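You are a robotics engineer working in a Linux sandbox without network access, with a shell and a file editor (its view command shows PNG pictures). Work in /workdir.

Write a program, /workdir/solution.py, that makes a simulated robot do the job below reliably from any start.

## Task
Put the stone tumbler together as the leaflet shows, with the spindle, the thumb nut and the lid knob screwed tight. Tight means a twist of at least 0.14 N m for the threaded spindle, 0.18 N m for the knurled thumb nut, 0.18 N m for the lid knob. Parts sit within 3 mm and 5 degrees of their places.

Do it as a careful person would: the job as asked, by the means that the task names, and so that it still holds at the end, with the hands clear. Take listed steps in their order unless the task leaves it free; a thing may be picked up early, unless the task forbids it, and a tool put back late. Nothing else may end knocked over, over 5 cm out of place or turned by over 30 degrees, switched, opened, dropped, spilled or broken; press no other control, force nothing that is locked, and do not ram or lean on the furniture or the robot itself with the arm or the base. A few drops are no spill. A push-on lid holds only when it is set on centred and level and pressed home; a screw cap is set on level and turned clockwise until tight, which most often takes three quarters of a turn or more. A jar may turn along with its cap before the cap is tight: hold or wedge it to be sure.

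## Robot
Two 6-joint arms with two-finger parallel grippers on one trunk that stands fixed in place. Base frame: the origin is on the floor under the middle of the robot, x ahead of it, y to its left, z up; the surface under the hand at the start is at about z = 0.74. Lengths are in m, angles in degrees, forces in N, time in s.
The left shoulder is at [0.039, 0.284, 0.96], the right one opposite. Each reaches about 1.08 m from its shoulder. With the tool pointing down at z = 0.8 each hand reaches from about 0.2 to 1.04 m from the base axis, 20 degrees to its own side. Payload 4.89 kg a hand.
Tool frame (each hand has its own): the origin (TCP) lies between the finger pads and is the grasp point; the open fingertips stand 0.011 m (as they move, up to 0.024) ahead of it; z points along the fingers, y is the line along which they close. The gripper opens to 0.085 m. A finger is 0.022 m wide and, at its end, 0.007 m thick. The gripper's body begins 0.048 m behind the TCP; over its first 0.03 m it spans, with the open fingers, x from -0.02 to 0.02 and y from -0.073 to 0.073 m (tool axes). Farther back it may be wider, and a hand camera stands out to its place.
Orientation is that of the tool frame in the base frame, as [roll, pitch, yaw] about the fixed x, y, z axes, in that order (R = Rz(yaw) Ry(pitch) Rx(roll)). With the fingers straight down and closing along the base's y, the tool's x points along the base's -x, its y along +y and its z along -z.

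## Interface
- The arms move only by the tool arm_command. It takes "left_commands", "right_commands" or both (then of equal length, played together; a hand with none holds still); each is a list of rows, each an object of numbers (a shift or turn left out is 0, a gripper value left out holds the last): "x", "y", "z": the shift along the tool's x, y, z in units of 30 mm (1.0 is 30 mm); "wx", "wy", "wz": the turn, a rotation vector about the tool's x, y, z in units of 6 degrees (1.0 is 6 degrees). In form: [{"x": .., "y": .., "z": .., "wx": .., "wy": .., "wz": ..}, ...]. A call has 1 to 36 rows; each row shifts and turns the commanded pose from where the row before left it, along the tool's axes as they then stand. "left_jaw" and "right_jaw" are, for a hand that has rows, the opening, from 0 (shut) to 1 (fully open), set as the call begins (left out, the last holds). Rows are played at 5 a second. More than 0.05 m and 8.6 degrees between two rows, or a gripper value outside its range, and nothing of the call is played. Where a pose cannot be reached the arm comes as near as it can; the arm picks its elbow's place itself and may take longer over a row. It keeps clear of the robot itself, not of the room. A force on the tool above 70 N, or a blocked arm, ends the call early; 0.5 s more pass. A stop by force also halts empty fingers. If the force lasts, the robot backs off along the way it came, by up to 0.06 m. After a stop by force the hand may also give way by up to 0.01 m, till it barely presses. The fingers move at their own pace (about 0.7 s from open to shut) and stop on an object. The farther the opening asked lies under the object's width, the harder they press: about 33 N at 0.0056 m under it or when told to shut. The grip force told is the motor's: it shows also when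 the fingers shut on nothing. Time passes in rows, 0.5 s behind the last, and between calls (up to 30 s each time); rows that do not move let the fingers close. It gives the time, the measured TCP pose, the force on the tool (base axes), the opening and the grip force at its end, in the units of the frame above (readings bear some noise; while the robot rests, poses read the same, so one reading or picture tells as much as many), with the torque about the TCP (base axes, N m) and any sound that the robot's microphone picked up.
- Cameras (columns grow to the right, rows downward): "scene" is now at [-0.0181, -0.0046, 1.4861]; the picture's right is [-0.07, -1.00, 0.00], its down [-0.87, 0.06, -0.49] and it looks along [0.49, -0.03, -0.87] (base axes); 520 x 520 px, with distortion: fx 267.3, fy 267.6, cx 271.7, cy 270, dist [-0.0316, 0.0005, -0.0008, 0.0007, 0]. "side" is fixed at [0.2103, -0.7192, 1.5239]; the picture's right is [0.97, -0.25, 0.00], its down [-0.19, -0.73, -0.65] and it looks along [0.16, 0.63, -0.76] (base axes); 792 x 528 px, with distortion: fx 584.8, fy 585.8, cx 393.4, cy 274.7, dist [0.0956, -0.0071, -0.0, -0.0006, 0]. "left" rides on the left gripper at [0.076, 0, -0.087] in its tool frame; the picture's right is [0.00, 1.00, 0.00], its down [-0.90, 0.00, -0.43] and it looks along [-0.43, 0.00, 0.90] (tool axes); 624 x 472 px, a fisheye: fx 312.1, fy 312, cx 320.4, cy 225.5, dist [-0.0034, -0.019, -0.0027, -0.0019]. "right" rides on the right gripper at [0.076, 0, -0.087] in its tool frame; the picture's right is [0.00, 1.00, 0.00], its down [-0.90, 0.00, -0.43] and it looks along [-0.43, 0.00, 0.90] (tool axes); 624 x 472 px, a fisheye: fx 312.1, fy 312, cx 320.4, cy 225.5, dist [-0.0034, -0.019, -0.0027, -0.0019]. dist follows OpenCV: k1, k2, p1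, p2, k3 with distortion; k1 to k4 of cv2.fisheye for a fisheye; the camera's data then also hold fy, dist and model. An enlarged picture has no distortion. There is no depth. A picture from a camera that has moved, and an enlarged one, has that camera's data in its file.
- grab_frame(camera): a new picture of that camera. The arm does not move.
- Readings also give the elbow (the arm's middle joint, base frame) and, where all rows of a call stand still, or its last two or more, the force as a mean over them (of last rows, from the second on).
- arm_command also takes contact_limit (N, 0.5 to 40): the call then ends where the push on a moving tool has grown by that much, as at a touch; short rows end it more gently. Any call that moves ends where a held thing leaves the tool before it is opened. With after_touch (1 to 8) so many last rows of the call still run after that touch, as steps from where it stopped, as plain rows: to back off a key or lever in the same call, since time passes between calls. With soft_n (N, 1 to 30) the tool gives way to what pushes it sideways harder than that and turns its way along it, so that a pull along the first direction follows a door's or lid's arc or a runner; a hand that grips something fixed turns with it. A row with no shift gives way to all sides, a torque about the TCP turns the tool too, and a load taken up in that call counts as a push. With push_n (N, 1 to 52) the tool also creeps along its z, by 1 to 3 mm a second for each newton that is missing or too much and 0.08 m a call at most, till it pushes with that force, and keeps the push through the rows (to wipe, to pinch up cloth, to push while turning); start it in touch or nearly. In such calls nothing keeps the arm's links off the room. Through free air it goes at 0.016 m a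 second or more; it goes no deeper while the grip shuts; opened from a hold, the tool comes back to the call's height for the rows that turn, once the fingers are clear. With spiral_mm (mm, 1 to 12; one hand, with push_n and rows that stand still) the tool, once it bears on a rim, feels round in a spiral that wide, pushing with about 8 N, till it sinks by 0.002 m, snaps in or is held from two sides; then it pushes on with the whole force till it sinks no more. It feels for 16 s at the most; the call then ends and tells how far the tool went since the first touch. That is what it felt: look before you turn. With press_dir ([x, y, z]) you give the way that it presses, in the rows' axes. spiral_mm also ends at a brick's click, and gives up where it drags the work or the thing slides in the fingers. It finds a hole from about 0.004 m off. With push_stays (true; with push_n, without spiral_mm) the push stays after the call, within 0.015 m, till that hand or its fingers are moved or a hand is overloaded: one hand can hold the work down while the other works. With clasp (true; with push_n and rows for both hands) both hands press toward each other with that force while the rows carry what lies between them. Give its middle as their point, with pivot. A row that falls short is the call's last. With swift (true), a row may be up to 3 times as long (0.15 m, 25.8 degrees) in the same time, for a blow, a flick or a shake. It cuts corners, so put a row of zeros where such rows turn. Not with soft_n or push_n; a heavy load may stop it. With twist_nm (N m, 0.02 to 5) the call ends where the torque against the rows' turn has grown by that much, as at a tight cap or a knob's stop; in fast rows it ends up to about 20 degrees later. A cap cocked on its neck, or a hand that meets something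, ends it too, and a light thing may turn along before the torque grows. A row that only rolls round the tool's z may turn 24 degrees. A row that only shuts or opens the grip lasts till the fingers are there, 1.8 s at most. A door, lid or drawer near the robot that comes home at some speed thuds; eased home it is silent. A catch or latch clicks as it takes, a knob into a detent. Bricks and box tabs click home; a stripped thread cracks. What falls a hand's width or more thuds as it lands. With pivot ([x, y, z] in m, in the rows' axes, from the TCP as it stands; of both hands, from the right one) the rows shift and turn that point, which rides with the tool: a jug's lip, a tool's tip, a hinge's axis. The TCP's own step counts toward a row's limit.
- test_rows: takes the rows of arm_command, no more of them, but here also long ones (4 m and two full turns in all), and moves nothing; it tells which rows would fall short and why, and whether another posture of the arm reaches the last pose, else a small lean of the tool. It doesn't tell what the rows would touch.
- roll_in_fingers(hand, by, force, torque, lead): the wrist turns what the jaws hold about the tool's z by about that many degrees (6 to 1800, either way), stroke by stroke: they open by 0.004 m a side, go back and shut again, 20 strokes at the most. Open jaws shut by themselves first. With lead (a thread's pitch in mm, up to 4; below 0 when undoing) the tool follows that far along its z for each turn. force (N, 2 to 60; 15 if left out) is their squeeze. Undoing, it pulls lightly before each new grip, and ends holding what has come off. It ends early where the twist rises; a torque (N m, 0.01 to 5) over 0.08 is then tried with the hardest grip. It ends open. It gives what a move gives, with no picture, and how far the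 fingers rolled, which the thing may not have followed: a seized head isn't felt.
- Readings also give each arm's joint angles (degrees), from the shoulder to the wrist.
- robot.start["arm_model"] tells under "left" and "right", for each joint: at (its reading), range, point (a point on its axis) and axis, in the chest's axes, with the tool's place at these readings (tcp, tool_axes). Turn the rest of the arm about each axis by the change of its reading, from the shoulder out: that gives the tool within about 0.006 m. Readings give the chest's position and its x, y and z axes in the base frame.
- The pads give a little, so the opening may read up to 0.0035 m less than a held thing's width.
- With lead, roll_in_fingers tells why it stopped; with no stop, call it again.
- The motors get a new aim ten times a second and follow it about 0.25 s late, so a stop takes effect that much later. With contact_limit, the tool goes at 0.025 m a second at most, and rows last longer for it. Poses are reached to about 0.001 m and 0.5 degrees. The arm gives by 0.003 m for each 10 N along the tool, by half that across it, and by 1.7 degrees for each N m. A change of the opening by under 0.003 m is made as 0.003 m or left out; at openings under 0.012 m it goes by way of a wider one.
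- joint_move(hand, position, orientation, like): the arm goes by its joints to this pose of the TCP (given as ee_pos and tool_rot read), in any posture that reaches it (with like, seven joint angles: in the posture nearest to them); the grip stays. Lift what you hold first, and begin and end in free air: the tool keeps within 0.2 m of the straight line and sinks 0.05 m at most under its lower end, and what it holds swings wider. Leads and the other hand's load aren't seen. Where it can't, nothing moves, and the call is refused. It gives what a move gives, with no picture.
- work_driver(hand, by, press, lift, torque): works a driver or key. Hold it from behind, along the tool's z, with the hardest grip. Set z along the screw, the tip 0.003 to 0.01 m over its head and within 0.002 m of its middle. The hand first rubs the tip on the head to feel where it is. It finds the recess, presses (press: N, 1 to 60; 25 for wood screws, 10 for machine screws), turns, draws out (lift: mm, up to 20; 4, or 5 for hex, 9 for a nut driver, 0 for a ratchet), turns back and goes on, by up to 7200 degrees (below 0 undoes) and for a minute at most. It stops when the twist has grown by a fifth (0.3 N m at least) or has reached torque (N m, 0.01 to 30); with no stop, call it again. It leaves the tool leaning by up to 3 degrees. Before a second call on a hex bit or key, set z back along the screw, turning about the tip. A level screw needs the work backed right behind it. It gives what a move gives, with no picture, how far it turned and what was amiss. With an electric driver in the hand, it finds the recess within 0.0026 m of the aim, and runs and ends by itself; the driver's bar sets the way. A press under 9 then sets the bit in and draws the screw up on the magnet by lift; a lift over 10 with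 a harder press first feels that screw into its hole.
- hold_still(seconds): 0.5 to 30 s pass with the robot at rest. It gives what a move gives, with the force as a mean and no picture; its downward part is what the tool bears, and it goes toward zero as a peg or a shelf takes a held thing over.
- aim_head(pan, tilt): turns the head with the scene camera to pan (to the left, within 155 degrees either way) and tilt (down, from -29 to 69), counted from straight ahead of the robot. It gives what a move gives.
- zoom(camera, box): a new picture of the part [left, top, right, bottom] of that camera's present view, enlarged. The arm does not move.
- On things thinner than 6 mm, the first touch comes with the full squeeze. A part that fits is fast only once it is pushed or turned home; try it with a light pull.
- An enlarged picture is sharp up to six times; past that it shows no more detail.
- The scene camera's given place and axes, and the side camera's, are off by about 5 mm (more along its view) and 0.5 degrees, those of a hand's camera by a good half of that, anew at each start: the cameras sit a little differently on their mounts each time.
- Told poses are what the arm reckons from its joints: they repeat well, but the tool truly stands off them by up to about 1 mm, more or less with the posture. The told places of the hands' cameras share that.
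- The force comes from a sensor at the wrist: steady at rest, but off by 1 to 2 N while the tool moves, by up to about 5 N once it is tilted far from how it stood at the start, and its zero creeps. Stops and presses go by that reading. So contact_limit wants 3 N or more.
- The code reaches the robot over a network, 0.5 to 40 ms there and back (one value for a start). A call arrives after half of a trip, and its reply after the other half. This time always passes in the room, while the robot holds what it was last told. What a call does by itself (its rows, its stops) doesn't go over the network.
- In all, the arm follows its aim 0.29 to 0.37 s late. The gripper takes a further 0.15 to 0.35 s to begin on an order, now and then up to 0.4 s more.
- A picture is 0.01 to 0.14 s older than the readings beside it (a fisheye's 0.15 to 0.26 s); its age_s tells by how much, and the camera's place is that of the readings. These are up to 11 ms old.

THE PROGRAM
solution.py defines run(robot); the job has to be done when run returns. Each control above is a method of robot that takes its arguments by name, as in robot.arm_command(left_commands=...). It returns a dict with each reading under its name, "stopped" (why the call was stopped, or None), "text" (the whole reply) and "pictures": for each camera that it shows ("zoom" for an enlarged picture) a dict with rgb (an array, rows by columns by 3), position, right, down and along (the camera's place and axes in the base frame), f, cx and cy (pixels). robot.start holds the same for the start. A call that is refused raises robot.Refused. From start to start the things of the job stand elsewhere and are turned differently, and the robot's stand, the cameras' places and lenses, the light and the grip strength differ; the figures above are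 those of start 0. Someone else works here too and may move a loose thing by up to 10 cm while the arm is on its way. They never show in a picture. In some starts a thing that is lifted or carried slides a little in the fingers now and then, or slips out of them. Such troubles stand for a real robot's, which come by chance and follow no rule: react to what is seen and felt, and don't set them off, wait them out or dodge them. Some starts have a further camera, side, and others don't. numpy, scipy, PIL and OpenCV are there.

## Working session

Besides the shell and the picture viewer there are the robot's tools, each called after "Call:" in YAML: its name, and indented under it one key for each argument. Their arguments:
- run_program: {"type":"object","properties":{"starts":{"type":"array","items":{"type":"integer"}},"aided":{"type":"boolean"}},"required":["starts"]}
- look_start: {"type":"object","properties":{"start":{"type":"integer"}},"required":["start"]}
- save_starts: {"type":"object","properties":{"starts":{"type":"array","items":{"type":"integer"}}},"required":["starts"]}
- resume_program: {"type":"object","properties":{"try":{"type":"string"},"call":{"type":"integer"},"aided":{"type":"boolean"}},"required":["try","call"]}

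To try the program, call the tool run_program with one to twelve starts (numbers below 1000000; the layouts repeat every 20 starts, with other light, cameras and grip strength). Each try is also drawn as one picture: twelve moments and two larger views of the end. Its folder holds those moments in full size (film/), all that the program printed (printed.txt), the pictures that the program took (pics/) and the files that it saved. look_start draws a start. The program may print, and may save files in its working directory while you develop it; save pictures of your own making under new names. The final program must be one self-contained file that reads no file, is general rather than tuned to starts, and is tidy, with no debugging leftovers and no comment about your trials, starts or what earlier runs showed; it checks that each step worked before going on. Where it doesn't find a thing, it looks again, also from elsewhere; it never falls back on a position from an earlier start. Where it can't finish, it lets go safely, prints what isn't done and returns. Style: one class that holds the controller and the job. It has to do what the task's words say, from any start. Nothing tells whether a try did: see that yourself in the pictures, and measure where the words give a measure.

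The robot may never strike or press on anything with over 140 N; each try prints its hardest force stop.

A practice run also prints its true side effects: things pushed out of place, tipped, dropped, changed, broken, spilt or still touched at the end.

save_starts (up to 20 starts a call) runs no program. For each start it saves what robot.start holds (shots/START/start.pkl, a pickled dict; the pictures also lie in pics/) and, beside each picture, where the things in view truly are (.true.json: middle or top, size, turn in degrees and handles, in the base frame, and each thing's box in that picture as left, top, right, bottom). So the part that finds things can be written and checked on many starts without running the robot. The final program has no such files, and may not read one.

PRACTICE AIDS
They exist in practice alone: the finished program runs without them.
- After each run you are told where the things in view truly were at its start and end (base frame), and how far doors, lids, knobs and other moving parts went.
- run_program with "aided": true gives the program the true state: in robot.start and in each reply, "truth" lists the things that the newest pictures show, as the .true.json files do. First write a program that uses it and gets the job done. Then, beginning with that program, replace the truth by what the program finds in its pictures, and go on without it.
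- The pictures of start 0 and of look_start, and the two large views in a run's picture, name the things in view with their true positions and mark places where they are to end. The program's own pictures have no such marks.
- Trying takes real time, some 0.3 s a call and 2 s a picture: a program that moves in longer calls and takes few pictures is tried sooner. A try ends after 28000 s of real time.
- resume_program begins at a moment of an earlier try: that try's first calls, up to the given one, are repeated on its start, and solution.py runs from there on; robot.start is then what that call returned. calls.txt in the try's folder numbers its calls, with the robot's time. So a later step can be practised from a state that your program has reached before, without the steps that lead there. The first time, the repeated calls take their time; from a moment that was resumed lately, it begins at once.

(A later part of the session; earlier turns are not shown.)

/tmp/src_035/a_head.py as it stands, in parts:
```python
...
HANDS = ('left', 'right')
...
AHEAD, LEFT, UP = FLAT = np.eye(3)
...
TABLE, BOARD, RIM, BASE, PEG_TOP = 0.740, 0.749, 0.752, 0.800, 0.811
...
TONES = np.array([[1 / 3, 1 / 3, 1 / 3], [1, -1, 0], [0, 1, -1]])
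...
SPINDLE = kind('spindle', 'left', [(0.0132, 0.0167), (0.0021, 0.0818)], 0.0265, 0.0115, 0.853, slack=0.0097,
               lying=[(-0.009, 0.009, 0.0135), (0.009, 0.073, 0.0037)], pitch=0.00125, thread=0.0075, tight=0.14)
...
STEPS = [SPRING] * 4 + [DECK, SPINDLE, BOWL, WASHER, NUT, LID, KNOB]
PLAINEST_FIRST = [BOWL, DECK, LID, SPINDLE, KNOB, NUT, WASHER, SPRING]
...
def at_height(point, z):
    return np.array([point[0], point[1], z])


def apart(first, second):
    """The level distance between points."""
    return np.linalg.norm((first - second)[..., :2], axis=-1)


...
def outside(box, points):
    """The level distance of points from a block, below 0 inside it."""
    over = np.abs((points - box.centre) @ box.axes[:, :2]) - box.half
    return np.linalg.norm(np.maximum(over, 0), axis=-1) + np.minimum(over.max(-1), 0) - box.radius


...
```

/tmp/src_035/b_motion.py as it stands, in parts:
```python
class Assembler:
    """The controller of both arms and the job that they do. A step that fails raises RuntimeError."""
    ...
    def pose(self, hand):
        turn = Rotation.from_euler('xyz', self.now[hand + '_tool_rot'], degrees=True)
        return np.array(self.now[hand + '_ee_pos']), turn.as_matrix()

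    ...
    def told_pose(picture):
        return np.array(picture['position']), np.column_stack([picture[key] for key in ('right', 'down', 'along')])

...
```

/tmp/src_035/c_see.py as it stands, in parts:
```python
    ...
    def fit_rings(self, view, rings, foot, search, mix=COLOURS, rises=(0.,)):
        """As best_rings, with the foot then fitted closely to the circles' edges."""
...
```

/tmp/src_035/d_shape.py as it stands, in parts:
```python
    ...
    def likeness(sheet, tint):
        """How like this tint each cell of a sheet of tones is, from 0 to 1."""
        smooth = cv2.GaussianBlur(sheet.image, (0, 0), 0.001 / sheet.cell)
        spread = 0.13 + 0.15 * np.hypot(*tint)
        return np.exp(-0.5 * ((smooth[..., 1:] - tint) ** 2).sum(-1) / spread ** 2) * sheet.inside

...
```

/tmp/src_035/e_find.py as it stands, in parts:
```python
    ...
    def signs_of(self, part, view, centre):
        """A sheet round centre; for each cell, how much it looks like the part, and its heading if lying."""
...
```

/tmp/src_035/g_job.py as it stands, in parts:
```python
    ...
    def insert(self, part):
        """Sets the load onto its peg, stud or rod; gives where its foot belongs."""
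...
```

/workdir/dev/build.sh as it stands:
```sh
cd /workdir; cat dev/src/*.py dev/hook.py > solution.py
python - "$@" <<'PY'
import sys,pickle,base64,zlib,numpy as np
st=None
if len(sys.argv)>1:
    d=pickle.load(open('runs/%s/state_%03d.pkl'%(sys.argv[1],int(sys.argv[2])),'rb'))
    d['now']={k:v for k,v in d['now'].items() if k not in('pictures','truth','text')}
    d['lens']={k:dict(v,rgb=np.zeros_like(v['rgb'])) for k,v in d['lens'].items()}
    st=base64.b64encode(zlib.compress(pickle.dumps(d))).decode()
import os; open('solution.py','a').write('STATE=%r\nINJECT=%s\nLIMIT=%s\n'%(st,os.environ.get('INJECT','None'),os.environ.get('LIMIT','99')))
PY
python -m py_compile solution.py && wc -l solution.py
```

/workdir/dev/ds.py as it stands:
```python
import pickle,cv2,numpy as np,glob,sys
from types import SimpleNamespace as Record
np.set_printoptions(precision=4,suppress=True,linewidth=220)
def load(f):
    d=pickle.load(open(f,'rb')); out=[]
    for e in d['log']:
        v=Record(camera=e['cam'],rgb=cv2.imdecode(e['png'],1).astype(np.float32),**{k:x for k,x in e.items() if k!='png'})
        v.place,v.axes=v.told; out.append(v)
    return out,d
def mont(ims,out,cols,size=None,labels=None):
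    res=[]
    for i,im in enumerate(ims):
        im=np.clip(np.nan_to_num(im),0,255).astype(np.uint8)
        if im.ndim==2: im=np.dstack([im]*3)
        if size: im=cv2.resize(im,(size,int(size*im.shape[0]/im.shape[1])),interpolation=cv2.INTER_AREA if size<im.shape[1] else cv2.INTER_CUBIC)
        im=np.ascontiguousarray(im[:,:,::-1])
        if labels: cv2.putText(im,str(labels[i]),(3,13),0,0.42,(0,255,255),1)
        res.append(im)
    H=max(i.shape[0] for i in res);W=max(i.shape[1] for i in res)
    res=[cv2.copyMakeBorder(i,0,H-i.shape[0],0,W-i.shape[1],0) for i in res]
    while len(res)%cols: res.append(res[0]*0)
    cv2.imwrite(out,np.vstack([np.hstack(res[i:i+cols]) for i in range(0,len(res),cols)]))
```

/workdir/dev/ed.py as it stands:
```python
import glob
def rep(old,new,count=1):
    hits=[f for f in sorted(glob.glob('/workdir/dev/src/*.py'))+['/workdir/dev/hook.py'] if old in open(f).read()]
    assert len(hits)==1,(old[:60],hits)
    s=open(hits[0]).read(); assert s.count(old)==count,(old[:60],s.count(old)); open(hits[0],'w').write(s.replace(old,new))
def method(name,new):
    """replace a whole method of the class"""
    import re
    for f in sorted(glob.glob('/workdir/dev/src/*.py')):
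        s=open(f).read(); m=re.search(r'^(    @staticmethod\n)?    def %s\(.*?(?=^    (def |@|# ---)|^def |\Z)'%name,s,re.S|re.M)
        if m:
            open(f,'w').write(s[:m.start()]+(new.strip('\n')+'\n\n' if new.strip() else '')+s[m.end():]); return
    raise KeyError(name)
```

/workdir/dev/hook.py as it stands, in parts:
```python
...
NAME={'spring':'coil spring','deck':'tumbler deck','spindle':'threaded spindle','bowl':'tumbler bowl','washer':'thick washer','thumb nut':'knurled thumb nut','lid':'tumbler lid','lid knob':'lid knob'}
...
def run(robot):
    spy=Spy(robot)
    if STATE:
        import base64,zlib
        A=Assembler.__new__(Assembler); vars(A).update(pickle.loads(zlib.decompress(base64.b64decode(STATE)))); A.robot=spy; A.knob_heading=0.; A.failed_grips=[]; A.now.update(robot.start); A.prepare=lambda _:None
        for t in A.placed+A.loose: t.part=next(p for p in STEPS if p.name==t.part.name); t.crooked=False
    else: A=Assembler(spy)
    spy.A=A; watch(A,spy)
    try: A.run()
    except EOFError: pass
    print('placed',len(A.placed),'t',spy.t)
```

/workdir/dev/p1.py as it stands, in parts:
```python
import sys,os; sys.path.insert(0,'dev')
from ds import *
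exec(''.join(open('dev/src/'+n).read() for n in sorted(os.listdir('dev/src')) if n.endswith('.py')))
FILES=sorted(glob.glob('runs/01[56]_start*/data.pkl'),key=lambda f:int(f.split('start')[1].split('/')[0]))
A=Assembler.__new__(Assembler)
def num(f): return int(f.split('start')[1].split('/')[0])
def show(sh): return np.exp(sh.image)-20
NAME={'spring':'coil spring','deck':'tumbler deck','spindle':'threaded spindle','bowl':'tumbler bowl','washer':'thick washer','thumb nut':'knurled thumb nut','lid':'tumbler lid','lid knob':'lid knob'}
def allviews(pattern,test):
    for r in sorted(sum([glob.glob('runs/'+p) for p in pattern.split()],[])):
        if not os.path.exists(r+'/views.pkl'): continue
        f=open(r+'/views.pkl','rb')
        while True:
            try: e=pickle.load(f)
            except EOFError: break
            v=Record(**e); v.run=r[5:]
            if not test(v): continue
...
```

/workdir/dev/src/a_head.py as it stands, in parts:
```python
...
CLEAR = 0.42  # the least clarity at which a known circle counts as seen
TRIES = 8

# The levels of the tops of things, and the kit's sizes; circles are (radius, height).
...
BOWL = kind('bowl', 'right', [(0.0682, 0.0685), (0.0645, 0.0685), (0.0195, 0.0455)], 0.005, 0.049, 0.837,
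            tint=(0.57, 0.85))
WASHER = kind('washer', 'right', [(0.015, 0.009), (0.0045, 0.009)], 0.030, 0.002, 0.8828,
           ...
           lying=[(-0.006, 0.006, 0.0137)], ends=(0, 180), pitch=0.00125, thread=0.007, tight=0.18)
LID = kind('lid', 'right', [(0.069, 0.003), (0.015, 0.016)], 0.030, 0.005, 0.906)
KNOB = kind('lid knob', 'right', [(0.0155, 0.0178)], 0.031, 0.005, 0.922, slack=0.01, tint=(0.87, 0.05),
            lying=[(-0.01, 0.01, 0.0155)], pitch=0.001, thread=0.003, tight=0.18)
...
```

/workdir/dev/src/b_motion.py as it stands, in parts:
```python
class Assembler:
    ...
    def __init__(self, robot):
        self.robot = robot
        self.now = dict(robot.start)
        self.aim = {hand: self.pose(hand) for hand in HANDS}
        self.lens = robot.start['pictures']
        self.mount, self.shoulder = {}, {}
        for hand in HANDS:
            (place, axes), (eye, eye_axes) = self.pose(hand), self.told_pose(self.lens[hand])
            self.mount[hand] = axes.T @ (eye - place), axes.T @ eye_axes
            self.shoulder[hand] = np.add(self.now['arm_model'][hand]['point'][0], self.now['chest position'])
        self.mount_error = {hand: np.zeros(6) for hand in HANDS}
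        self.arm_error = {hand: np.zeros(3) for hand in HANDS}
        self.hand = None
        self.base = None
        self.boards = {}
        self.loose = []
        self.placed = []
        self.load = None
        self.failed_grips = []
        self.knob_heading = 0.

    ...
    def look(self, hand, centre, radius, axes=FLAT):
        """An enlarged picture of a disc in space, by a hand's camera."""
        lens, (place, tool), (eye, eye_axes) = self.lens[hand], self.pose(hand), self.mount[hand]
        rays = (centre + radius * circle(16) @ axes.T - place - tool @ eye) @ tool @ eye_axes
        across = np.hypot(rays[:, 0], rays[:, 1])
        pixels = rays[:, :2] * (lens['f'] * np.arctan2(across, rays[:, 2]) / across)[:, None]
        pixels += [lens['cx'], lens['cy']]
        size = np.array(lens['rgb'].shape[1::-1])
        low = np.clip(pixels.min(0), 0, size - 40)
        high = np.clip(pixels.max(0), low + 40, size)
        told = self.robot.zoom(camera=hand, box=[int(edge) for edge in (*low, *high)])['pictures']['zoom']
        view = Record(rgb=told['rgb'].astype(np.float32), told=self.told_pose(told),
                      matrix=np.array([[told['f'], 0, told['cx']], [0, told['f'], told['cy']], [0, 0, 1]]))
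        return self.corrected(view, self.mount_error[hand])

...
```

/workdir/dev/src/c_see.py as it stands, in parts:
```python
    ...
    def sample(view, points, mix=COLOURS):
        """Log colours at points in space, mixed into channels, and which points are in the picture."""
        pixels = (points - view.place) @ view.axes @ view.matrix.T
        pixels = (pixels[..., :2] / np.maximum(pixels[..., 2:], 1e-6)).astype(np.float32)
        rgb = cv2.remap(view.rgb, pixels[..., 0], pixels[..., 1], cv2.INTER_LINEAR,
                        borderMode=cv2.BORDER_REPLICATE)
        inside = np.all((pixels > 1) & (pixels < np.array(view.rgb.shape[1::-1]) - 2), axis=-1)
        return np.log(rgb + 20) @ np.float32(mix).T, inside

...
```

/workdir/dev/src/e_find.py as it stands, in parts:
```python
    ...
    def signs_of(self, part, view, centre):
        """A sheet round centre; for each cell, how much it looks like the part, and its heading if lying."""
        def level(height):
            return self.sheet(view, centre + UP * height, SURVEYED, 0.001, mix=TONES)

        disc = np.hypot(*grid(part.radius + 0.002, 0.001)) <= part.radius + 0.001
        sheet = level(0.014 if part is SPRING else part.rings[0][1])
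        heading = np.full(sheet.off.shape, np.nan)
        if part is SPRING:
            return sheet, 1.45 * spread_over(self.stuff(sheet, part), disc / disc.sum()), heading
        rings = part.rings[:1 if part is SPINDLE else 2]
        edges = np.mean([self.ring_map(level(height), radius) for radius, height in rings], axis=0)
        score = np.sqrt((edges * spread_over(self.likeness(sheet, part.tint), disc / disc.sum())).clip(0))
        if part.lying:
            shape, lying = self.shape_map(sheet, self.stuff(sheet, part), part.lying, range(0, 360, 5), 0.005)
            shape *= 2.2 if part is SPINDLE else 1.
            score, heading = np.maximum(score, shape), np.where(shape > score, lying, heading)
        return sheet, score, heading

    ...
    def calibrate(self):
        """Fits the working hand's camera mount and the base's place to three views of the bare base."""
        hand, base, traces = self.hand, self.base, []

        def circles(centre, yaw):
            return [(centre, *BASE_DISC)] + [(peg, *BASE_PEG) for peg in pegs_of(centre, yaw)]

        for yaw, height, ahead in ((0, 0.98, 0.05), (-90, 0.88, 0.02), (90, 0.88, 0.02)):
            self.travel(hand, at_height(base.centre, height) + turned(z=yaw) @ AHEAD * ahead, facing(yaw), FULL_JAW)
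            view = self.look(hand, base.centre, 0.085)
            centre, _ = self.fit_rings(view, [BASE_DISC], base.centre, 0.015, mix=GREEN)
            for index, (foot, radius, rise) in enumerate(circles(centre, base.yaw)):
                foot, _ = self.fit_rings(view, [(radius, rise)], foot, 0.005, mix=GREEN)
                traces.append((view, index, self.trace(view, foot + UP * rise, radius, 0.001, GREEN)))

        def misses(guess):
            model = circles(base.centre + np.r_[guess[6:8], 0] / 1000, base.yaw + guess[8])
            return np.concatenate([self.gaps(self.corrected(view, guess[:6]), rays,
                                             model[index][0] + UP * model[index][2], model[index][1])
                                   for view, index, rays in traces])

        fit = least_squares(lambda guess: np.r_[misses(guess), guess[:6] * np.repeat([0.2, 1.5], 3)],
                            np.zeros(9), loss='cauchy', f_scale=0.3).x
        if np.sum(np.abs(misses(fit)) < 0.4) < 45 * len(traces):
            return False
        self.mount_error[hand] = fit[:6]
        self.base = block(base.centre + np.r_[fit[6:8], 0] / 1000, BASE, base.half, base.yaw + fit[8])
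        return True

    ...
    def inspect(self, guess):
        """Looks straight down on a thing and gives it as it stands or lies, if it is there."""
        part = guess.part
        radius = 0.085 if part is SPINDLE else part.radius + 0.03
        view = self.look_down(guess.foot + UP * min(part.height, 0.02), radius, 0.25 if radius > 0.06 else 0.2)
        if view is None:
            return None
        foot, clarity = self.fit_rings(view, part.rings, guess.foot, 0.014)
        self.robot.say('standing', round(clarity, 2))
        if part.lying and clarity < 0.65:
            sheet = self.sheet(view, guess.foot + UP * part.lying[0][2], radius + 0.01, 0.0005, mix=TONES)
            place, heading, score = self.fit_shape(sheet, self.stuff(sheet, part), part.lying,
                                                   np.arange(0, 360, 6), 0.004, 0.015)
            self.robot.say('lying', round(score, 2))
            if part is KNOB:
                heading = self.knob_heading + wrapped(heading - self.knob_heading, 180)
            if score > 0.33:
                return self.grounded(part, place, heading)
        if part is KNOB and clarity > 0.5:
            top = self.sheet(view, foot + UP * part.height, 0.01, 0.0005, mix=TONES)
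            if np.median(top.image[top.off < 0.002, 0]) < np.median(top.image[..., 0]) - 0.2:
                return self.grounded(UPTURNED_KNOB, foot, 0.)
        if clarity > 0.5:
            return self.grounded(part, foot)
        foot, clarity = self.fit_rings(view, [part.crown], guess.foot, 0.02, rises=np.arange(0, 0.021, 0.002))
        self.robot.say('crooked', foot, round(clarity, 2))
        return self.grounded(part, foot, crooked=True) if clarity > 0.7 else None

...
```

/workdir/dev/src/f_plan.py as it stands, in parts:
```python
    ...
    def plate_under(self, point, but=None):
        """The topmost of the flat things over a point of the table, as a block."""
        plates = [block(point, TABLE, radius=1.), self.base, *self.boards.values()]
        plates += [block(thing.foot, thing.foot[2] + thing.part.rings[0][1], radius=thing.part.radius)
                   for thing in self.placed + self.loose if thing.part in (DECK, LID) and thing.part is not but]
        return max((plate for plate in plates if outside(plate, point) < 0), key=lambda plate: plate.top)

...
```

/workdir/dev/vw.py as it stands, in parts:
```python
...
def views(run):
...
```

```bash
cd /workdir && python - <<'EOF'
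import sys; sys.path.insert(0,'dev')
from ed import *
rep('''        view = Record(rgb=told['rgb'].astype(np.float32), told=self.told_pose(told),''',
'''        view = Record(rgb=np.float32(np.minimum(told['rgb'] * self.gains[hand], 255)), told=self.told_pose(told),''')
rep('''np.log(rgb + 20)''','''np.log(rgb + DUSK)''')
rep('''TRIES = 8
''','''DUSK = 20  # added to pixel values, so that grain in the dark counts for little
TRIES = 8
''')
rep('''        self.arm_error = {hand: np.zeros(3) for hand in HANDS}
''','''        self.gains = {hand: np.ones(3) for hand in HANDS}
''')
rep('''        """Fits the working hand's camera mount and the base's place to three views of the bare base."""
''','''        """Fits the working hand's camera mount and the base's place to three views of the bare base.

        The grey disc on the base gives the camera's white balance.
        """
''')
rep('''        self.mount_error[hand] = fit[:6]
''','''        grey = np.exp(self.sheet(view, centre, 0.012, 0.002).image.mean(axis=(0, 1))) - DUSK
        self.mount_error[hand], self.gains[hand] = fit[:6], self.gains[hand] * grey.max() / grey
''')
rep("A.failed_grips=[];","A.failed_grips=[]; A.gains=getattr(A,'gains',{h:np.ones(3) for h in HANDS});")
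EOF
grep -n "arm_error" dev/src/*.py dev/hook.py
cat > /tmp/t.py <<'EOF'
exec(open('dev/p1.py').read())
from multiprocessing import Pool
res=pickle.load(open('/tmp/audit1.pkl','rb'))
cal={(r[1],r[2]):r[4] for r in res if r[0]=='cal'}
keys=sorted(cal,key=lambda k:-np.hypot(*cal[k][1:]))[:10]+sorted(cal,key=lambda k:cal[k][1]+cal[k][2])[:4]
def job(key):
    run,cam=key; out=[]; gain=None; seen=0
    for v in allviews(run,lambda v:v.cam==cam and v.tag in('calibrate','survey','check')):
        if v.tag=='calibrate':
            grey=np.exp(A.sheet(v,v.centre,0.012,0.002).image.mean(axis=(0,1)))-DUSK; gain=grey.max()/grey; continue
        if v.tag=='survey':
            seen+=1
            if seen>1: continue
        raw=v.rgb
        for part in (PLAINEST_FIRST if v.tag=='survey' else [STEPS[v.done]]):
            ts=v.truth.get(NAME[part.name],[])
            if v.tag=='survey' and (part.side!=cam or not ts): continue
            sc=[]
            for g in(np.ones(3),gain):
                v.rgb=np.float32(np.minimum(raw*g,255))
                if v.tag=='check':
                    foot,cl=A.fit_rings(v,part.rings,v.centre-UP*part.rings[0][1],0.004,rises=(-0.002,0,0.002)); r,h=part.rings[0]
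                    top=A.sheet(v,foot+UP*h,r,r/20,mix=TONES); sc.append((A.likeness(top,part.tint)[top.off<r].mean(),cl)); continue
                sheet,score,_=A.signs_of(part,v,v.centre)
                near=[apart(sheet.points,np.array(t['centre']))<(0.035 if part is SPINDLE else 0.015) for t in ts]
                allnear=np.any([apart(sheet.points,np.array(t['centre']))<0.05 for n,tt in v.truth.items() for t in tt if n in NAME.values()],axis=0)
                off=sheet.points-v.centre
                sc.append((min(score[m].max() if m.any() else 9 for m in near),score[~allnear&(np.abs(off[...,0])<0.16)&(np.abs(off[...,1])<0.13)].max()))
            out.append((v.tag,part.name,run,gain,np.array(sc)))
    return out
cv2.setNumThreads(1)
with Pool(2) as p: R=sum(p.map(job,keys),[])
np.set_printoptions(precision=2)
print([ (k,cal[k][1:]) for k in keys])
for key in sorted({r[:2] for r in R}):
    S=np.array([r[4] for r in R if r[:2]==key]); print(key,len(S),'first min raw/bal',S[:,:,0].min(0),'med',np.median(S[:,:,0],0),'second min',S[:,:,1].min(0),'max',S[:,:,1].max(0))
EOF
time OMP_NUM_THREADS=1 OPENBLAS_NUM_THREADS=1 python /tmp/t.py
```

```text
[(('028_start101', 'right'), array([0.1 , 0.06], dtype=float32)), (('025_start65', 'right'), array([0.07, 0.06], dtype=float32)), (('025_start64', 'right'), array([0.08, 0.04], dtype=float32)), (('023_start41', 'right'), array([0.06, 0.05], dtype=float32)), (('023_start43', 'left'), array([-0.03, -0.07], dtype=float32)), (('023_start45', 'right'), array([0.07, 0.01], dtype=float32)), (('023_start17', 'left'), array([0.06, 0.04], dtype=float32)), (('022_start17', 'left'), array([0.06, 0.04], dtype=float32)), (('029_start76', 'left'), array([0.06, 0.04], dtype=float32)), (('025_start64', 'left'), array([0.06, 0.04], dtype=float32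)), (('023_start43', 'left'), array([-0.03, -0.07], dtype=float32)), (('020_start0', 'right'), array([-0.03, -0.06], dtype=float32)), (('021_start0', 'right'), array([-0.03, -0.06], dtype=float32)), (('025_start69', 'right'), array([-0.04, -0.05], dtype=float32))]
('check', 'bowl') 6 first min raw/bal [0.07 0.1 ] med [0.61 0.58] second min [0.03 0.03] max [0.97 0.97]
('check', 'deck') 4 first min raw/bal [0.77 0.96] med [0.86 0.97] second min [0.69 0.69] max [0.87 0.87]
('check', 'lid') 3 first min raw/bal [0.84 0.53] med [0.86 0.55] second min [0.91 0.92] max [0.95 0.95]
('check', 'lid knob') 3 first min raw/bal [0.76 0.7 ] med [0.81 0.76] second min [0.94 0.94] max [0.96 0.96]
('check', 'spindle') 4 first min raw/bal [0.88 0.98] med [0.92 0.98] second min [0.65 0.65] max [0.85 0.85]
('check', 'spring') 22 first min raw/bal [0.82 0.93] med [0.86 0.94] second min [0.91 0.91] max [0.97 0.97]
('check', 'thumb nut') 3 first min raw/bal [0.78 0.73] med [0.79 0.83] second min [0.67 0.67] max [0.78 0.78]
('check', 'washer') 5 first min raw/bal [0.41 0.8 ] med [0.57 0.83] second min [0.7  0.71] max [0.88 0.88]
('survey', 'bowl') 7 first min raw/bal [0.25 0.25] med [0.72 0.72] second min [0.2  0.19] max [0.28 0.29]
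('survey', 'deck') 6 first min raw/bal [0.77 0.81] med [0.79 0.83] second min [0.3  0.32] max [0.41 0.44]
('survey', 'lid') 7 first min raw/bal [0.78 0.85] med [0.91 0.87] second min [0.32 0.32] max [0.47 0.41]
('survey', 'lid knob') 7 first min raw/bal [0.07 0.08] med [0.86 0.87] second min [0.08 0.09] max [0.72 0.75]
('survey', 'spindle') 6 first min raw/bal [0.67 0.74] med [0.88 0.96] second min [0.43 0.46] max [0.49 0.51]
('survey', 'spring') 6 first min raw/bal [0.62 0.75] med [0.73 0.83] second min [0.06 0.11] max [0.2  0.18]
('survey', 'thumb nut') 7 first min raw/bal [0.43 0.36] med [0.88 0.9 ] second min [0.19 0.21] max [0.33 0.32]
('survey', 'washer') 7 first min raw/bal [0.75 0.91] med [0.89 0.94] second min [0.33 0.32] max [0.4  0.39]
real	0m36.139s
user	1m4.494s
sys	0m0.602s
```

```bash
cd /workdir && cat > /tmp/t.py <<'EOF'
exec(open('dev/p1.py').read())
from multiprocessing import Pool
def job(run):
    out=[]; gain={}
    for v in allviews(run,lambda v:v.tag in('calibrate','inspect','check')):
        if v.tag=='calibrate':
            grey=np.exp(A.sheet(v,v.centre,0.012,0.002).image.mean(axis=(0,1)))-DUSK; gain[v.cam]=grey.max()/grey; continue
        if v.cam not in gain: continue
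        v.rgb=np.float32(np.minimum(v.rgb*gain[v.cam],255))
        part=STEPS[v.done]; r,h=part.rings[0]
        ts=[t for t in v.truth.get(NAME[part.name],[]) if apart(np.array(t['centre']),v.centre)<0.01 and not t.get('tilt')]
        if not ts: continue
        z=v.centre[2] if v.tag=='check' else v.centre[2]-min(part.height,0.02)+h
        top=A.sheet(v,at_height(ts[0]['centre'],z),r,r/20,mix=TONES); m=top.off<r
        out.append((v.tag,part.name,np.median(top.image[m],axis=0),A.likeness(top,part.tint)[m].mean()))
    return out
rs=[os.path.basename(os.path.dirname(f)) for f in glob.glob('runs/02[0-9]*/views.pkl')]
cv2.setNumThreads(1)
with Pool(2) as p: R=sum(p.map(job,rs),[])
np.set_printoptions(precision=2)
for key in sorted({r[:2] for r in R}):
    S=np.array([r[2] for r in R if r[:2]==key]); L=[r[3] for r in R if r[:2]==key]; print(key,len(S),np.median(S,0),S.std(0),'like',np.percentile(L,[0,5,50]))
EOF
time OMP_NUM_THREADS=1 OPENBLAS_NUM_THREADS=1 python /tmp/t.py
```

```text
('check', 'bowl') 53 [4.5  0.52 0.8 ] [0.13 0.02 0.12] like [0.1  0.13 0.59]
('check', 'deck') 58 [ 4.53 -0.01 -0.  ] [0.12 0.01 0.  ] like [0.23 0.24 0.95]
('check', 'lid') 35 [ 5.03 -0.11 -0.06] [0.11 0.02 0.02] like [0.14 0.15 0.59]
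('check', 'lid knob') 33 [4.74 0.76 0.05] [0.12 0.03 0.01] like [0.64 0.71 0.76]
('check', 'spindle') 53 [5.3  0.   0.01] [0.08 0.01 0.01] like [0.94 0.96 0.98]
('check', 'spring') 237 [4.92 0.   0.02] [0.14 0.01 0.01] like [0.88 0.91 0.95]
('check', 'thumb nut') 38 [4.7  0.21 0.87] [0.26 0.05 0.1 ] like [0.39 0.56 0.87]
('check', 'washer') 49 [5.43 0.02 0.07] [0.1  0.01 0.01] like [0.76 0.78 0.82]
('inspect', 'bowl') 63 [4.62 0.53 0.9 ] [0.09 0.01 0.04] like [0.41 0.45 0.56]
('inspect', 'deck') 63 [4.4 0.  0. ] [0.09 0.01 0.01] like [0.96 0.96 0.97]
('inspect', 'lid') 42 [ 5.03 -0.05 -0.  ] [0.12 0.01 0.01] like [0.77 0.79 0.84]
('inspect', 'lid knob') 39 [4.68 0.83 0.07] [0.1  0.04 0.01] like [0.77 0.82 0.86]
('inspect', 'spindle') 54 [5.27 0.01 0.02] [0.12 0.01 0.01] like [0.93 0.94 0.96]
('inspect', 'spring') 308 [4.63 0.04 0.05] [0.12 0.02 0.02] like [0.71 0.77 0.85]
('inspect', 'thumb nut') 50 [4.84 0.2  0.86] [0.27 0.06 0.1 ] like [0.31 0.56 0.85]
('inspect', 'washer') 84 [ 5.59 -0.    0.04] [0.04 0.01 0.02] like [0.82 0.86 0.91]
real	0m6.425s
user	0m9.217s
sys	0m2.501s
```

```bash
cd /workdir && python - <<'EOF'
import sys; sys.path.insert(0,'dev')
from ed import *
rep("tint=(0.57, 0.85))","tint=(0.53, 0.85))")
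rep("0.005, 0.906)","0.005, 0.906, tint=(-0.08, -0.03))")
rep("tint=(0.87, 0.05)","tint=(0.8, 0.06)")
s=open('/tmp/t.py').read().replace("[m].mean()))","[m].mean(),v.run,v.n,cv2.resize(v.rgb,(200,200)),v.centre,ts[0]['centre']))")
s+='''
low=sorted([r for r in R if r[3]<0.42],key=lambda r:r[3])
for r in low: print(r[:2],r[2],round(float(r[3]),2),r[4:6],r[7].round(3).tolist(),r[8])
mont([r[6] for r in low[:24]],'my/low.png',6,200,[(r[4],round(float(r[3]),2)) for r in low[:24]])
'''
open('/tmp/t.py','w').write(s)
EOF
OMP_NUM_THREADS=1 OPENBLAS_NUM_THREADS=1 python /tmp/t.py
```

```text
('check', 'bowl') 53 [4.5  0.52 0.8 ] [0.13 0.02 0.12] like [0.1  0.13 0.59]
('check', 'deck') 58 [ 4.53 -0.01 -0.  ] [0.12 0.01 0.  ] like [0.23 0.24 0.95]
('check', 'lid') 35 [ 5.03 -0.11 -0.06] [0.11 0.02 0.02] like [0.21 0.23 0.88]
('check', 'lid knob') 33 [4.74 0.76 0.05] [0.12 0.03 0.01] like [0.72 0.77 0.8 ]
('check', 'spindle') 53 [5.3  0.   0.01] [0.08 0.01 0.01] like [0.94 0.96 0.98]
('check', 'spring') 237 [4.92 0.   0.02] [0.14 0.01 0.01] like [0.88 0.91 0.95]
('check', 'thumb nut') 38 [4.7  0.21 0.87] [0.26 0.05 0.1 ] like [0.39 0.56 0.87]
('check', 'washer') 49 [5.43 0.02 0.07] [0.1  0.01 0.01] like [0.76 0.78 0.82]
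('inspect', 'bowl') 63 [4.62 0.53 0.9 ] [0.09 0.01 0.04] like [0.4  0.44 0.55]
('inspect', 'deck') 63 [4.4 0.  0. ] [0.09 0.01 0.01] like [0.96 0.96 0.97]
('inspect', 'lid') 42 [ 5.03 -0.05 -0.  ] [0.12 0.01 0.01] like [0.79 0.9  0.95]
('inspect', 'lid knob') 39 [4.68 0.83 0.07] [0.1  0.04 0.01] like [0.83 0.84 0.88]
('inspect', 'spindle') 54 [5.27 0.01 0.02] [0.12 0.01 0.01] like [0.93 0.94 0.96]
('inspect', 'spring') 308 [4.63 0.04 0.05] [0.12 0.02 0.02] like [0.71 0.77 0.85]
('inspect', 'thumb nut') 50 [4.84 0.2  0.86] [0.27 0.06 0.1 ] like [0.31 0.56 0.85]
('inspect', 'washer') 84 [ 5.59 -0.    0.04] [0.04 0.01 0.02] like [0.82 0.86 0.91]
('check', 'bowl') [4.83 0.44 0.46] 0.1 ('020_start0', 288) [0.391, -0.039, 0.882] [0.392, -0.038, 0.871]
('check', 'bowl') [4.55 0.46 0.4 ] 0.11 ('020_start7', 267) [0.435, -0.085, 0.882] [0.435, -0.084, 0.871]
('check', 'bowl') [4.3  0.48 0.43] 0.12 ('020_start8', 269) [0.586, -0.074, 0.882] [0.587, -0.072, 0.871]
('check', 'bowl') [4.45 0.49 0.4 ] 0.13 ('020_start3', 262) [0.564, -0.041, 0.882] [0.563, -0.04, 0.871]
('check', 'bowl') [4.42 0.47 0.48] 0.15 ('020_start4', 267) [0.612, 0.011, 0.882] [0.613, 0.012, 0.871]
('check', 'bowl') [4.44 0.49 0.52] 0.18 ('020_start6', 298) [0.492, 0.02, 0.882] [0.492, 0.021, 0.871]
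('check', 'lid') [ 5.1  -0.09 -0.05] 0.21 ('020_start7', 396) [0.435, -0.085, 0.922] [0.435, -0.085, 0.914]
('check', 'lid') [ 4.93 -0.12 -0.08] 0.22 ('020_start3', 404) [0.563, -0.041, 0.922] [0.564, -0.04, 0.914]
('check', 'lid') [ 4.98 -0.12 -0.07] 0.23 ('020_start4', 398) [0.612, 0.011, 0.922] [0.613, 0.011, 0.914]
('check', 'deck') [ 4.56 -0.02  0.  ] 0.23 ('020_start8', 136) [0.586, -0.073, 0.851] [0.586, -0.074, 0.844]
('check', 'lid') [ 4.97 -0.08 -0.06] 0.23 ('020_start8', 395) [0.586, -0.074, 0.922] [0.587, -0.073, 0.914]
('check', 'deck') [ 4.74 -0.01 -0.  ] 0.23 ('020_start6', 161) [0.492, 0.02, 0.851] [0.492, 0.02, 0.844]
('check', 'deck') [ 4.52 -0.   -0.02] 0.24 ('020_start2', 153) [0.53, -0.038, 0.851] [0.53, -0.039, 0.844]
('check', 'deck') [ 4.55 -0.01  0.  ] 0.24 ('020_start4', 136) [0.612, 0.012, 0.851] [0.612, 0.011, 0.844]
('check', 'deck') [ 4.62 -0.01 -0.  ] 0.24 ('020_start0', 136) [0.391, -0.039, 0.851] [0.392, -0.039, 0.844]
('check', 'lid') [ 5.14 -0.11 -0.05] 0.24 ('020_start6', 440) [0.493, 0.02, 0.922] [0.493, 0.02, 0.914]
('check', 'deck') [ 4.67 -0.01 -0.  ] 0.25 ('020_start3', 136) [0.563, -0.041, 0.851] [0.564, -0.041, 0.844]
('check', 'deck') [ 4.77 -0.01 -0.  ] 0.25 ('020_start5', 136) [0.42, -0.082, 0.851] [0.42, -0.081, 0.844]
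('check', 'deck') [ 4.53 -0.01 -0.  ] 0.25 ('020_start7', 136) [0.435, -0.085, 0.851] [0.434, -0.085, 0.844]
('inspect', 'thumb nut') [5.44 0.   0.42] 0.31 ('029_start78', 390) [0.464, -0.31, 0.761] [0.465, -0.31, 0.755]
('check', 'thumb nut') [5.44 0.   0.39] 0.39 ('029_start78', 476) [0.447, 0.011, 0.904] [0.447, 0.011, 0.898]
('inspect', 'bowl') [4.67 0.55 0.73] 0.4 ('021_start9', 301) [0.386, -0.202, 0.769] [0.385, -0.2, 0.783]
```

View /workdir/my/low.png

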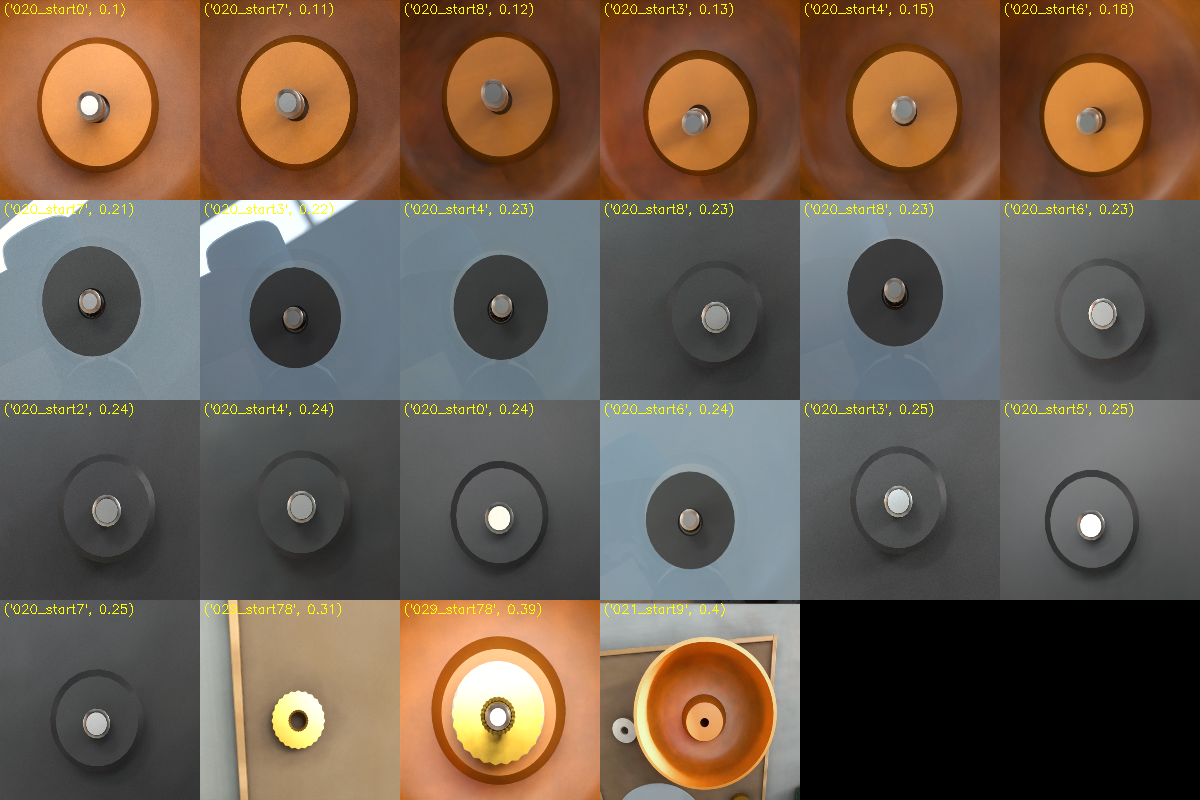

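```bash
cd /workdir && cat > /tmp/t.py <<'EOF'
exec(open('dev/p1.py').read())
from multiprocessing import Pool
def job(run):
    out=[]; gain={}; seen=set()
    for v in allviews(run,lambda v:v.tag in('calibrate','survey') and v.cam not in seen):
        if v.tag=='calibrate':
            grey=np.exp(A.sheet(v,v.centre,0.012,0.002).image.mean(axis=(0,1)))-DUSK; gain[v.cam]=grey.max()/grey; continue
        if v.cam not in gain or v.centre[2]>BOARD or STEPS[v.done].side!=v.cam: continue
        seen.add(v.cam); raw=v.rgb
        for part in PLAINEST_FIRST:
            ts=v.truth.get(NAME[part.name],[])
            if part.side!=v.cam or not ts: continue
            sc=[]
            for g in(np.ones(3),gain[v.cam]):
                v.rgb=np.float32(np.minimum(raw*g,255))
                sheet,score,_=A.signs_of(part,v,v.centre)
                near=[apart(sheet.points,np.array(t['centre']))<(0.035 if part is SPINDLE else 0.015) for t in ts]
                allnear=np.any([apart(sheet.points,np.array(t['centre']))<0.05 for n,tt in v.truth.items() for t in tt if n in NAME.values()],axis=0)
                off=sheet.points-v.centre
                sc.append((min(score[m].max() if m.any() else 9 for m in near),score[~allnear&(np.abs(off[...,0])<0.16)&(np.abs(off[...,1])<0.13)].max()))
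            out.append((v.tag,part.name,run,v.n,np.array(sc),cv2.resize(v.rgb,(300,300)).astype(np.uint8)))
    return out
rs=[os.path.basename(os.path.dirname(f)) for f in glob.glob('runs/02[0-9]*/views.pkl')]
cv2.setNumThreads(1)
with Pool(2) as p: R=sum(p.map(job,rs),[])
np.set_printoptions(precision=2)
for key in sorted({r[:2] for r in R}):
    S=np.array([r[4] for r in R if r[:2]==key]); print(key,len(S),'true min raw/bal',S[:,:,0].min(0),'p10',np.percentile(S[:,:,0],10,axis=0),'false max',S[:,:,1].max(0),'p90',np.percentile(S[:,:,1],90,axis=0))
low=[r for r in R if r[4][1,0]<0.62 or r[4][1,1]>0.55]
for r in low: print(r[1:4],r[4].ravel())
mont([r[5] for r in low[:16]],'my/low.png',4,300,[r[1:3] for r in low[:16]])
EOF
time OMP_NUM_THREADS=1 OPENBLAS_NUM_THREADS=1 python /tmp/t.py
```

```text
('survey', 'bowl') 53 true min raw/bal [0.64 0.64] p10 [0.69 0.69] false max [0.28 0.28] p90 [0.27 0.27]
('survey', 'deck') 65 true min raw/bal [0.77 0.77] p10 [0.78 0.81] false max [0.43 0.44] p90 [0.38 0.39]
('survey', 'lid') 53 true min raw/bal [0.69 0.84] p10 [0.77 0.87] false max [0.37 0.37] p90 [0.36 0.35]
('survey', 'lid knob') 53 true min raw/bal [0.85 0.85] p10 [0.86 0.86] false max [0.22 0.2 ] p90 [0.15 0.14]
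('survey', 'spindle') 65 true min raw/bal [0.67 0.72] p10 [0.76 0.76] false max [0.54 0.54] p90 [0.5  0.51]
('survey', 'spring') 65 true min raw/bal [0.54 0.55] p10 [0.68 0.76] false max [0.27 0.27] p90 [0.22 0.23]
('survey', 'thumb nut') 53 true min raw/bal [0.71 0.73] p10 [0.87 0.86] false max [0.36 0.38] p90 [0.33 0.32]
('survey', 'washer') 53 true min raw/bal [0.75 0.91] p10 [0.87 0.91] false max [0.39 0.4 ] p90 [0.38 0.37]
('spring', '029_start83', 32) [0.56 0.13 0.57 0.13]
('spring', '025_start66', 32) [0.54 0.1  0.55 0.11]
real	5m11.690s
user	9m1.131s
sys	0m1.637s
```

```bash
cd /workdir && python - <<'EOF'
import sys; sys.path.insert(0,'dev')
from ed import *
rep("1.45 * spread_over","1.75 * spread_over")
rep("if score > 0.33:","if score > 0.28:")
rep('''if outside(plate, point) < 0), key=lambda plate: plate.top)''','''if outside(plate, point) < 0.004), key=lambda plate: plate.top)''')
EOF
LIMIT=4 sh dev/build.sh
```

```text
1227 solution.py
```

Call:
resume_program:
  try: "035_start119"
  call: 124
  aided: true

```text
start 119: the program crashed; ended at 211 s after 0 calls; force stops 0; side effects: none; picture: runs/036_start119/film.png
truly, at the start (base frame, m): tumbler base middle [0.502, 0.065, 0.775], turned -92.0 degrees; coil spring middle [0.495, 0.301, 0.765], turned 62.0 degrees; coil spring middle [0.39, 0.37, 0.765], turned 129.0 degrees; coil spring middle [0.46, 0.338, 0.765], turned 92.0 degrees; coil spring middle [0.46, 0.4, 0.765], turned -8.0 degrees; tumbler deck middle [0.595, 0.282, 0.771], turned -92.0 degrees; tumbler bowl middle [0.446, -0.152, 0.783], turned 96.0 degrees; thick washer middle [0.505, -0.328, 0.744], turned -113.0 degrees; tumbler lid middle [0.605, -0.217, 0.757], turned 96.0 degrees; threaded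 spindle middle [0.466, 0.224, 0.759], turned -83.0 degrees; knurled thumb nut middle [0.503, -0.27, 0.755], turned 29.0 degrees; lid knob middle [0.606, -0.073, 0.759], turned 120.0 degrees; bowl board middle [0.525, -0.185, 0.746], turned -84.0 degrees; deck board middle [0.527, 0.304, 0.746], turned -92.0 degrees; tumbler leaflet middle [0.822, 0.076, 0.873], turned -92.0 degrees
truly, at the end (base frame, m): tumbler base middle [0.502, 0.065, 0.775], turned -92.0 degrees; coil spring middle [0.627, 0.211, 0.758], turned -72.0 degrees; coil spring middle [0.463, 0.028, 0.816], turned 128.0 degrees; coil spring middle [0.466, 0.105, 0.816], turned 92.0 degrees; coil spring middle [0.541, 0.102, 0.816], turned -8.0 degrees; tumbler deck middle [0.595, 0.282, 0.771], turned -92.0 degrees; tumbler bowl middle [0.446, -0.152, 0.783], turned 96.0 degrees; thick washer middle [0.505, -0.328, 0.744], turned -113.0 degrees; tumbler lid middle [0.605, -0.217, 0.757], turned 96.0 degrees; threaded spindle middle [0.462, 0.223, 0.759], turned -154.0 degrees; knurled thumb nut middle [0.503, -0.27, 0.755], turned 29.0 degrees; lid knob middle [0.606, -0.073, 0.759], turned 120.0 degrees; bowl board middle [0.525, -0.185, 0.746], turned -84.0 degrees; tumbler leaflet middle [0.822, 0.076, 0.873], turned -92.0 degrees; deck board middle [0.527, 0.304, 0.746], turned -92.0 degrees
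Traceback (most recent call last):
  File "solution.py", line 1220, in run
    else: A=Assembler(spy)
            ~~~~~~~~~^^^^^
  File "solution.py", line 180, in __init__
    (place, axes), (eye, eye_axes) = self.pose(hand), self.told_pose(self.lens[hand])
                                                                     ~~~~~~~~~^^^^^^
KeyError: 'left'
```

Call:
save_starts:
  starts: [119,112]

```text
shots/119: start.pkl, pics/000_scene.true.json, pics/000_right.true.json, pics/000_left.true.json, pics/000_side.true.json
shots/112: start.pkl, pics/000_scene.true.json, pics/000_right.true.json, pics/000_left.true.json, pics/000_side.true.json
```

```bash
cd /workdir && python - <<'EOF'
import sys; sys.path.insert(0,'dev')
from ed import *
rep("A.prepare=lambda _:None","A.prepare=(lambda _:None) if A.base else A.prepare; A.aim={h:A.pose(h) for h in HANDS}")
exec(open('dev/p1.py').read())
for s in (119,112):
    B=Assembler(Record(start=pickle.load(open('shots/%d/start.pkl'%s,'rb'))))
    pickle.dump({n:x for n,x in vars(B).items() if n!='robot'},open('runs/035_start%d/state_000.pkl'%s,'wb'))
EOF
LIMIT=4 sh dev/build.sh 035_start119 0
```

```text
1227 solution.py
```

Call:
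resume_program:
  try: "035_start119"
  call: 64
  aided: true

```text
start 119: the program ran to its end; ended at 367 s after 136 calls; force stops 0; side effects: none; picture: runs/038_start119/film.png
truly, at the start (base frame, m): tumbler base middle [0.502, 0.065, 0.775], turned -92.0 degrees; coil spring middle [0.495, 0.301, 0.765], turned 62.0 degrees; coil spring middle [0.39, 0.37, 0.765], turned 129.0 degrees; coil spring middle [0.46, 0.338, 0.765], turned 92.0 degrees; coil spring middle [0.46, 0.4, 0.765], turned -8.0 degrees; tumbler deck middle [0.595, 0.282, 0.771], turned -92.0 degrees; tumbler bowl middle [0.446, -0.152, 0.783], turned 96.0 degrees; thick washer middle [0.505, -0.328, 0.744], turned -113.0 degrees; tumbler lid middle [0.605, -0.217, 0.757], turned 96.0 degrees; threaded spindle middle [0.466, 0.224, 0.759], turned -83.0 degrees; knurled thumb nut middle [0.503, -0.27, 0.755], turned 29.0 degrees; lid knob middle [0.606, -0.073, 0.759], turned 120.0 degrees; bowl board middle [0.525, -0.185, 0.746], turned -84.0 degrees; deck board middle [0.527, 0.304, 0.746], turned -92.0 degrees; tumbler leaflet middle [0.822, 0.076, 0.873], turned -92.0 degrees
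truly, at the end (base frame, m): tumbler base middle [0.502, 0.065, 0.775], turned -92.0 degrees; coil spring middle [0.463, 0.028, 0.816], turned -53.0 degrees; coil spring middle [0.541, 0.102, 0.816], turned 128.0 degrees; coil spring middle [0.539, 0.026, 0.816], turned 92.0 degrees; coil spring middle [0.466, 0.105, 0.816], turned -8.0 degrees; tumbler deck middle [0.595, 0.282, 0.771], turned -92.0 degrees; tumbler bowl middle [0.446, -0.152, 0.783], turned 96.0 degrees; thick washer middle [0.505, -0.328, 0.744], turned -113.0 degrees; tumbler lid middle [0.605, -0.217, 0.757], turned 96.0 degrees; threaded spindle middle [0.462, 0.223, 0.759], turned -154.0 degrees; knurled thumb nut middle [0.503, -0.27, 0.755], turned 29.0 degrees; lid knob middle [0.606, -0.073, 0.759], turned 120.0 degrees; tumbler leaflet middle [0.822, 0.076, 0.873], turned -92.0 degrees; bowl board middle [0.525, -0.185, 0.746], turned -84.0 degrees; deck board middle [0.527, 0.304, 0.746], turned -92.0 degrees
placed 4 t 366.8
```

```bash
cd /workdir && grep -n "^grip\|no grip\|^release\|TROUBLE\|=== \|^inspect" runs/038_start119/log.txt | cut -c1-170; INJECT="{'spring':(0.6,0.2,0.65),'deck':(0.4,0.2,0.6),'spindle':(0.5,0.2,0.8),'bowl':(0.4,0.2,0.55),'washer':(0.6,0.2,0.55),'thumb nut':(0.6,0.2,0.55),'lid':(0.4,0.2,0.55),'lid knob':(0.6,0.2,0.55)}" sh dev/build.sh
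```

```text
17:=== install spring call 28 t 172.1
24:inspect spring (array([0.6259, 0.2127, 0.749 ]), np.float64(14.4)) truth ([0.627, 0.211, 0.758], 90)
25:grip shift yaw 284 tilt 0 room 0.0033
29:release [0.5221 0.3602 0.7772] [-150.    0.   -0.] room 0.0115
40:inspect spring (array([0.5264, 0.3632, 0.749 ]), np.float64(300.0)) truth ([0.526, 0.363, 0.758], 90)
41:grip stand yaw 660 tilt -40 room 0.0123
45:release [0.514  0.3555 0.7754] [-30.  25.  43.] room 0.0125
54:inspect spring (array([0.3898, 0.37  , 0.749 ]), None) truth ([0.39, 0.37, 0.765], 0)
55:grip fit yaw 0 tilt 0 room 0.0122
68:=== install spring call 79 t 272.6
73:inspect spring (array([0.4592, 0.3996, 0.749 ]), None) truth ([0.46, 0.4, 0.765], 0)
74:grip fit yaw 0 tilt 0 room 0.0122
87:=== install spring call 98 t 304.0
92:inspect spring (array([0.4967, 0.3646, 0.749 ]), None) truth ([0.497, 0.365, 0.765], 0)
93:grip fit yaw 0 tilt 0 room 0.0130
106:=== install spring call 117 t 335.2
111:inspect spring (array([0.4594, 0.3377, 0.749 ]), None) truth ([0.46, 0.338, 0.765], 0)
112:grip fit yaw 0 tilt 0 room 0.0130
1227 solution.py
```

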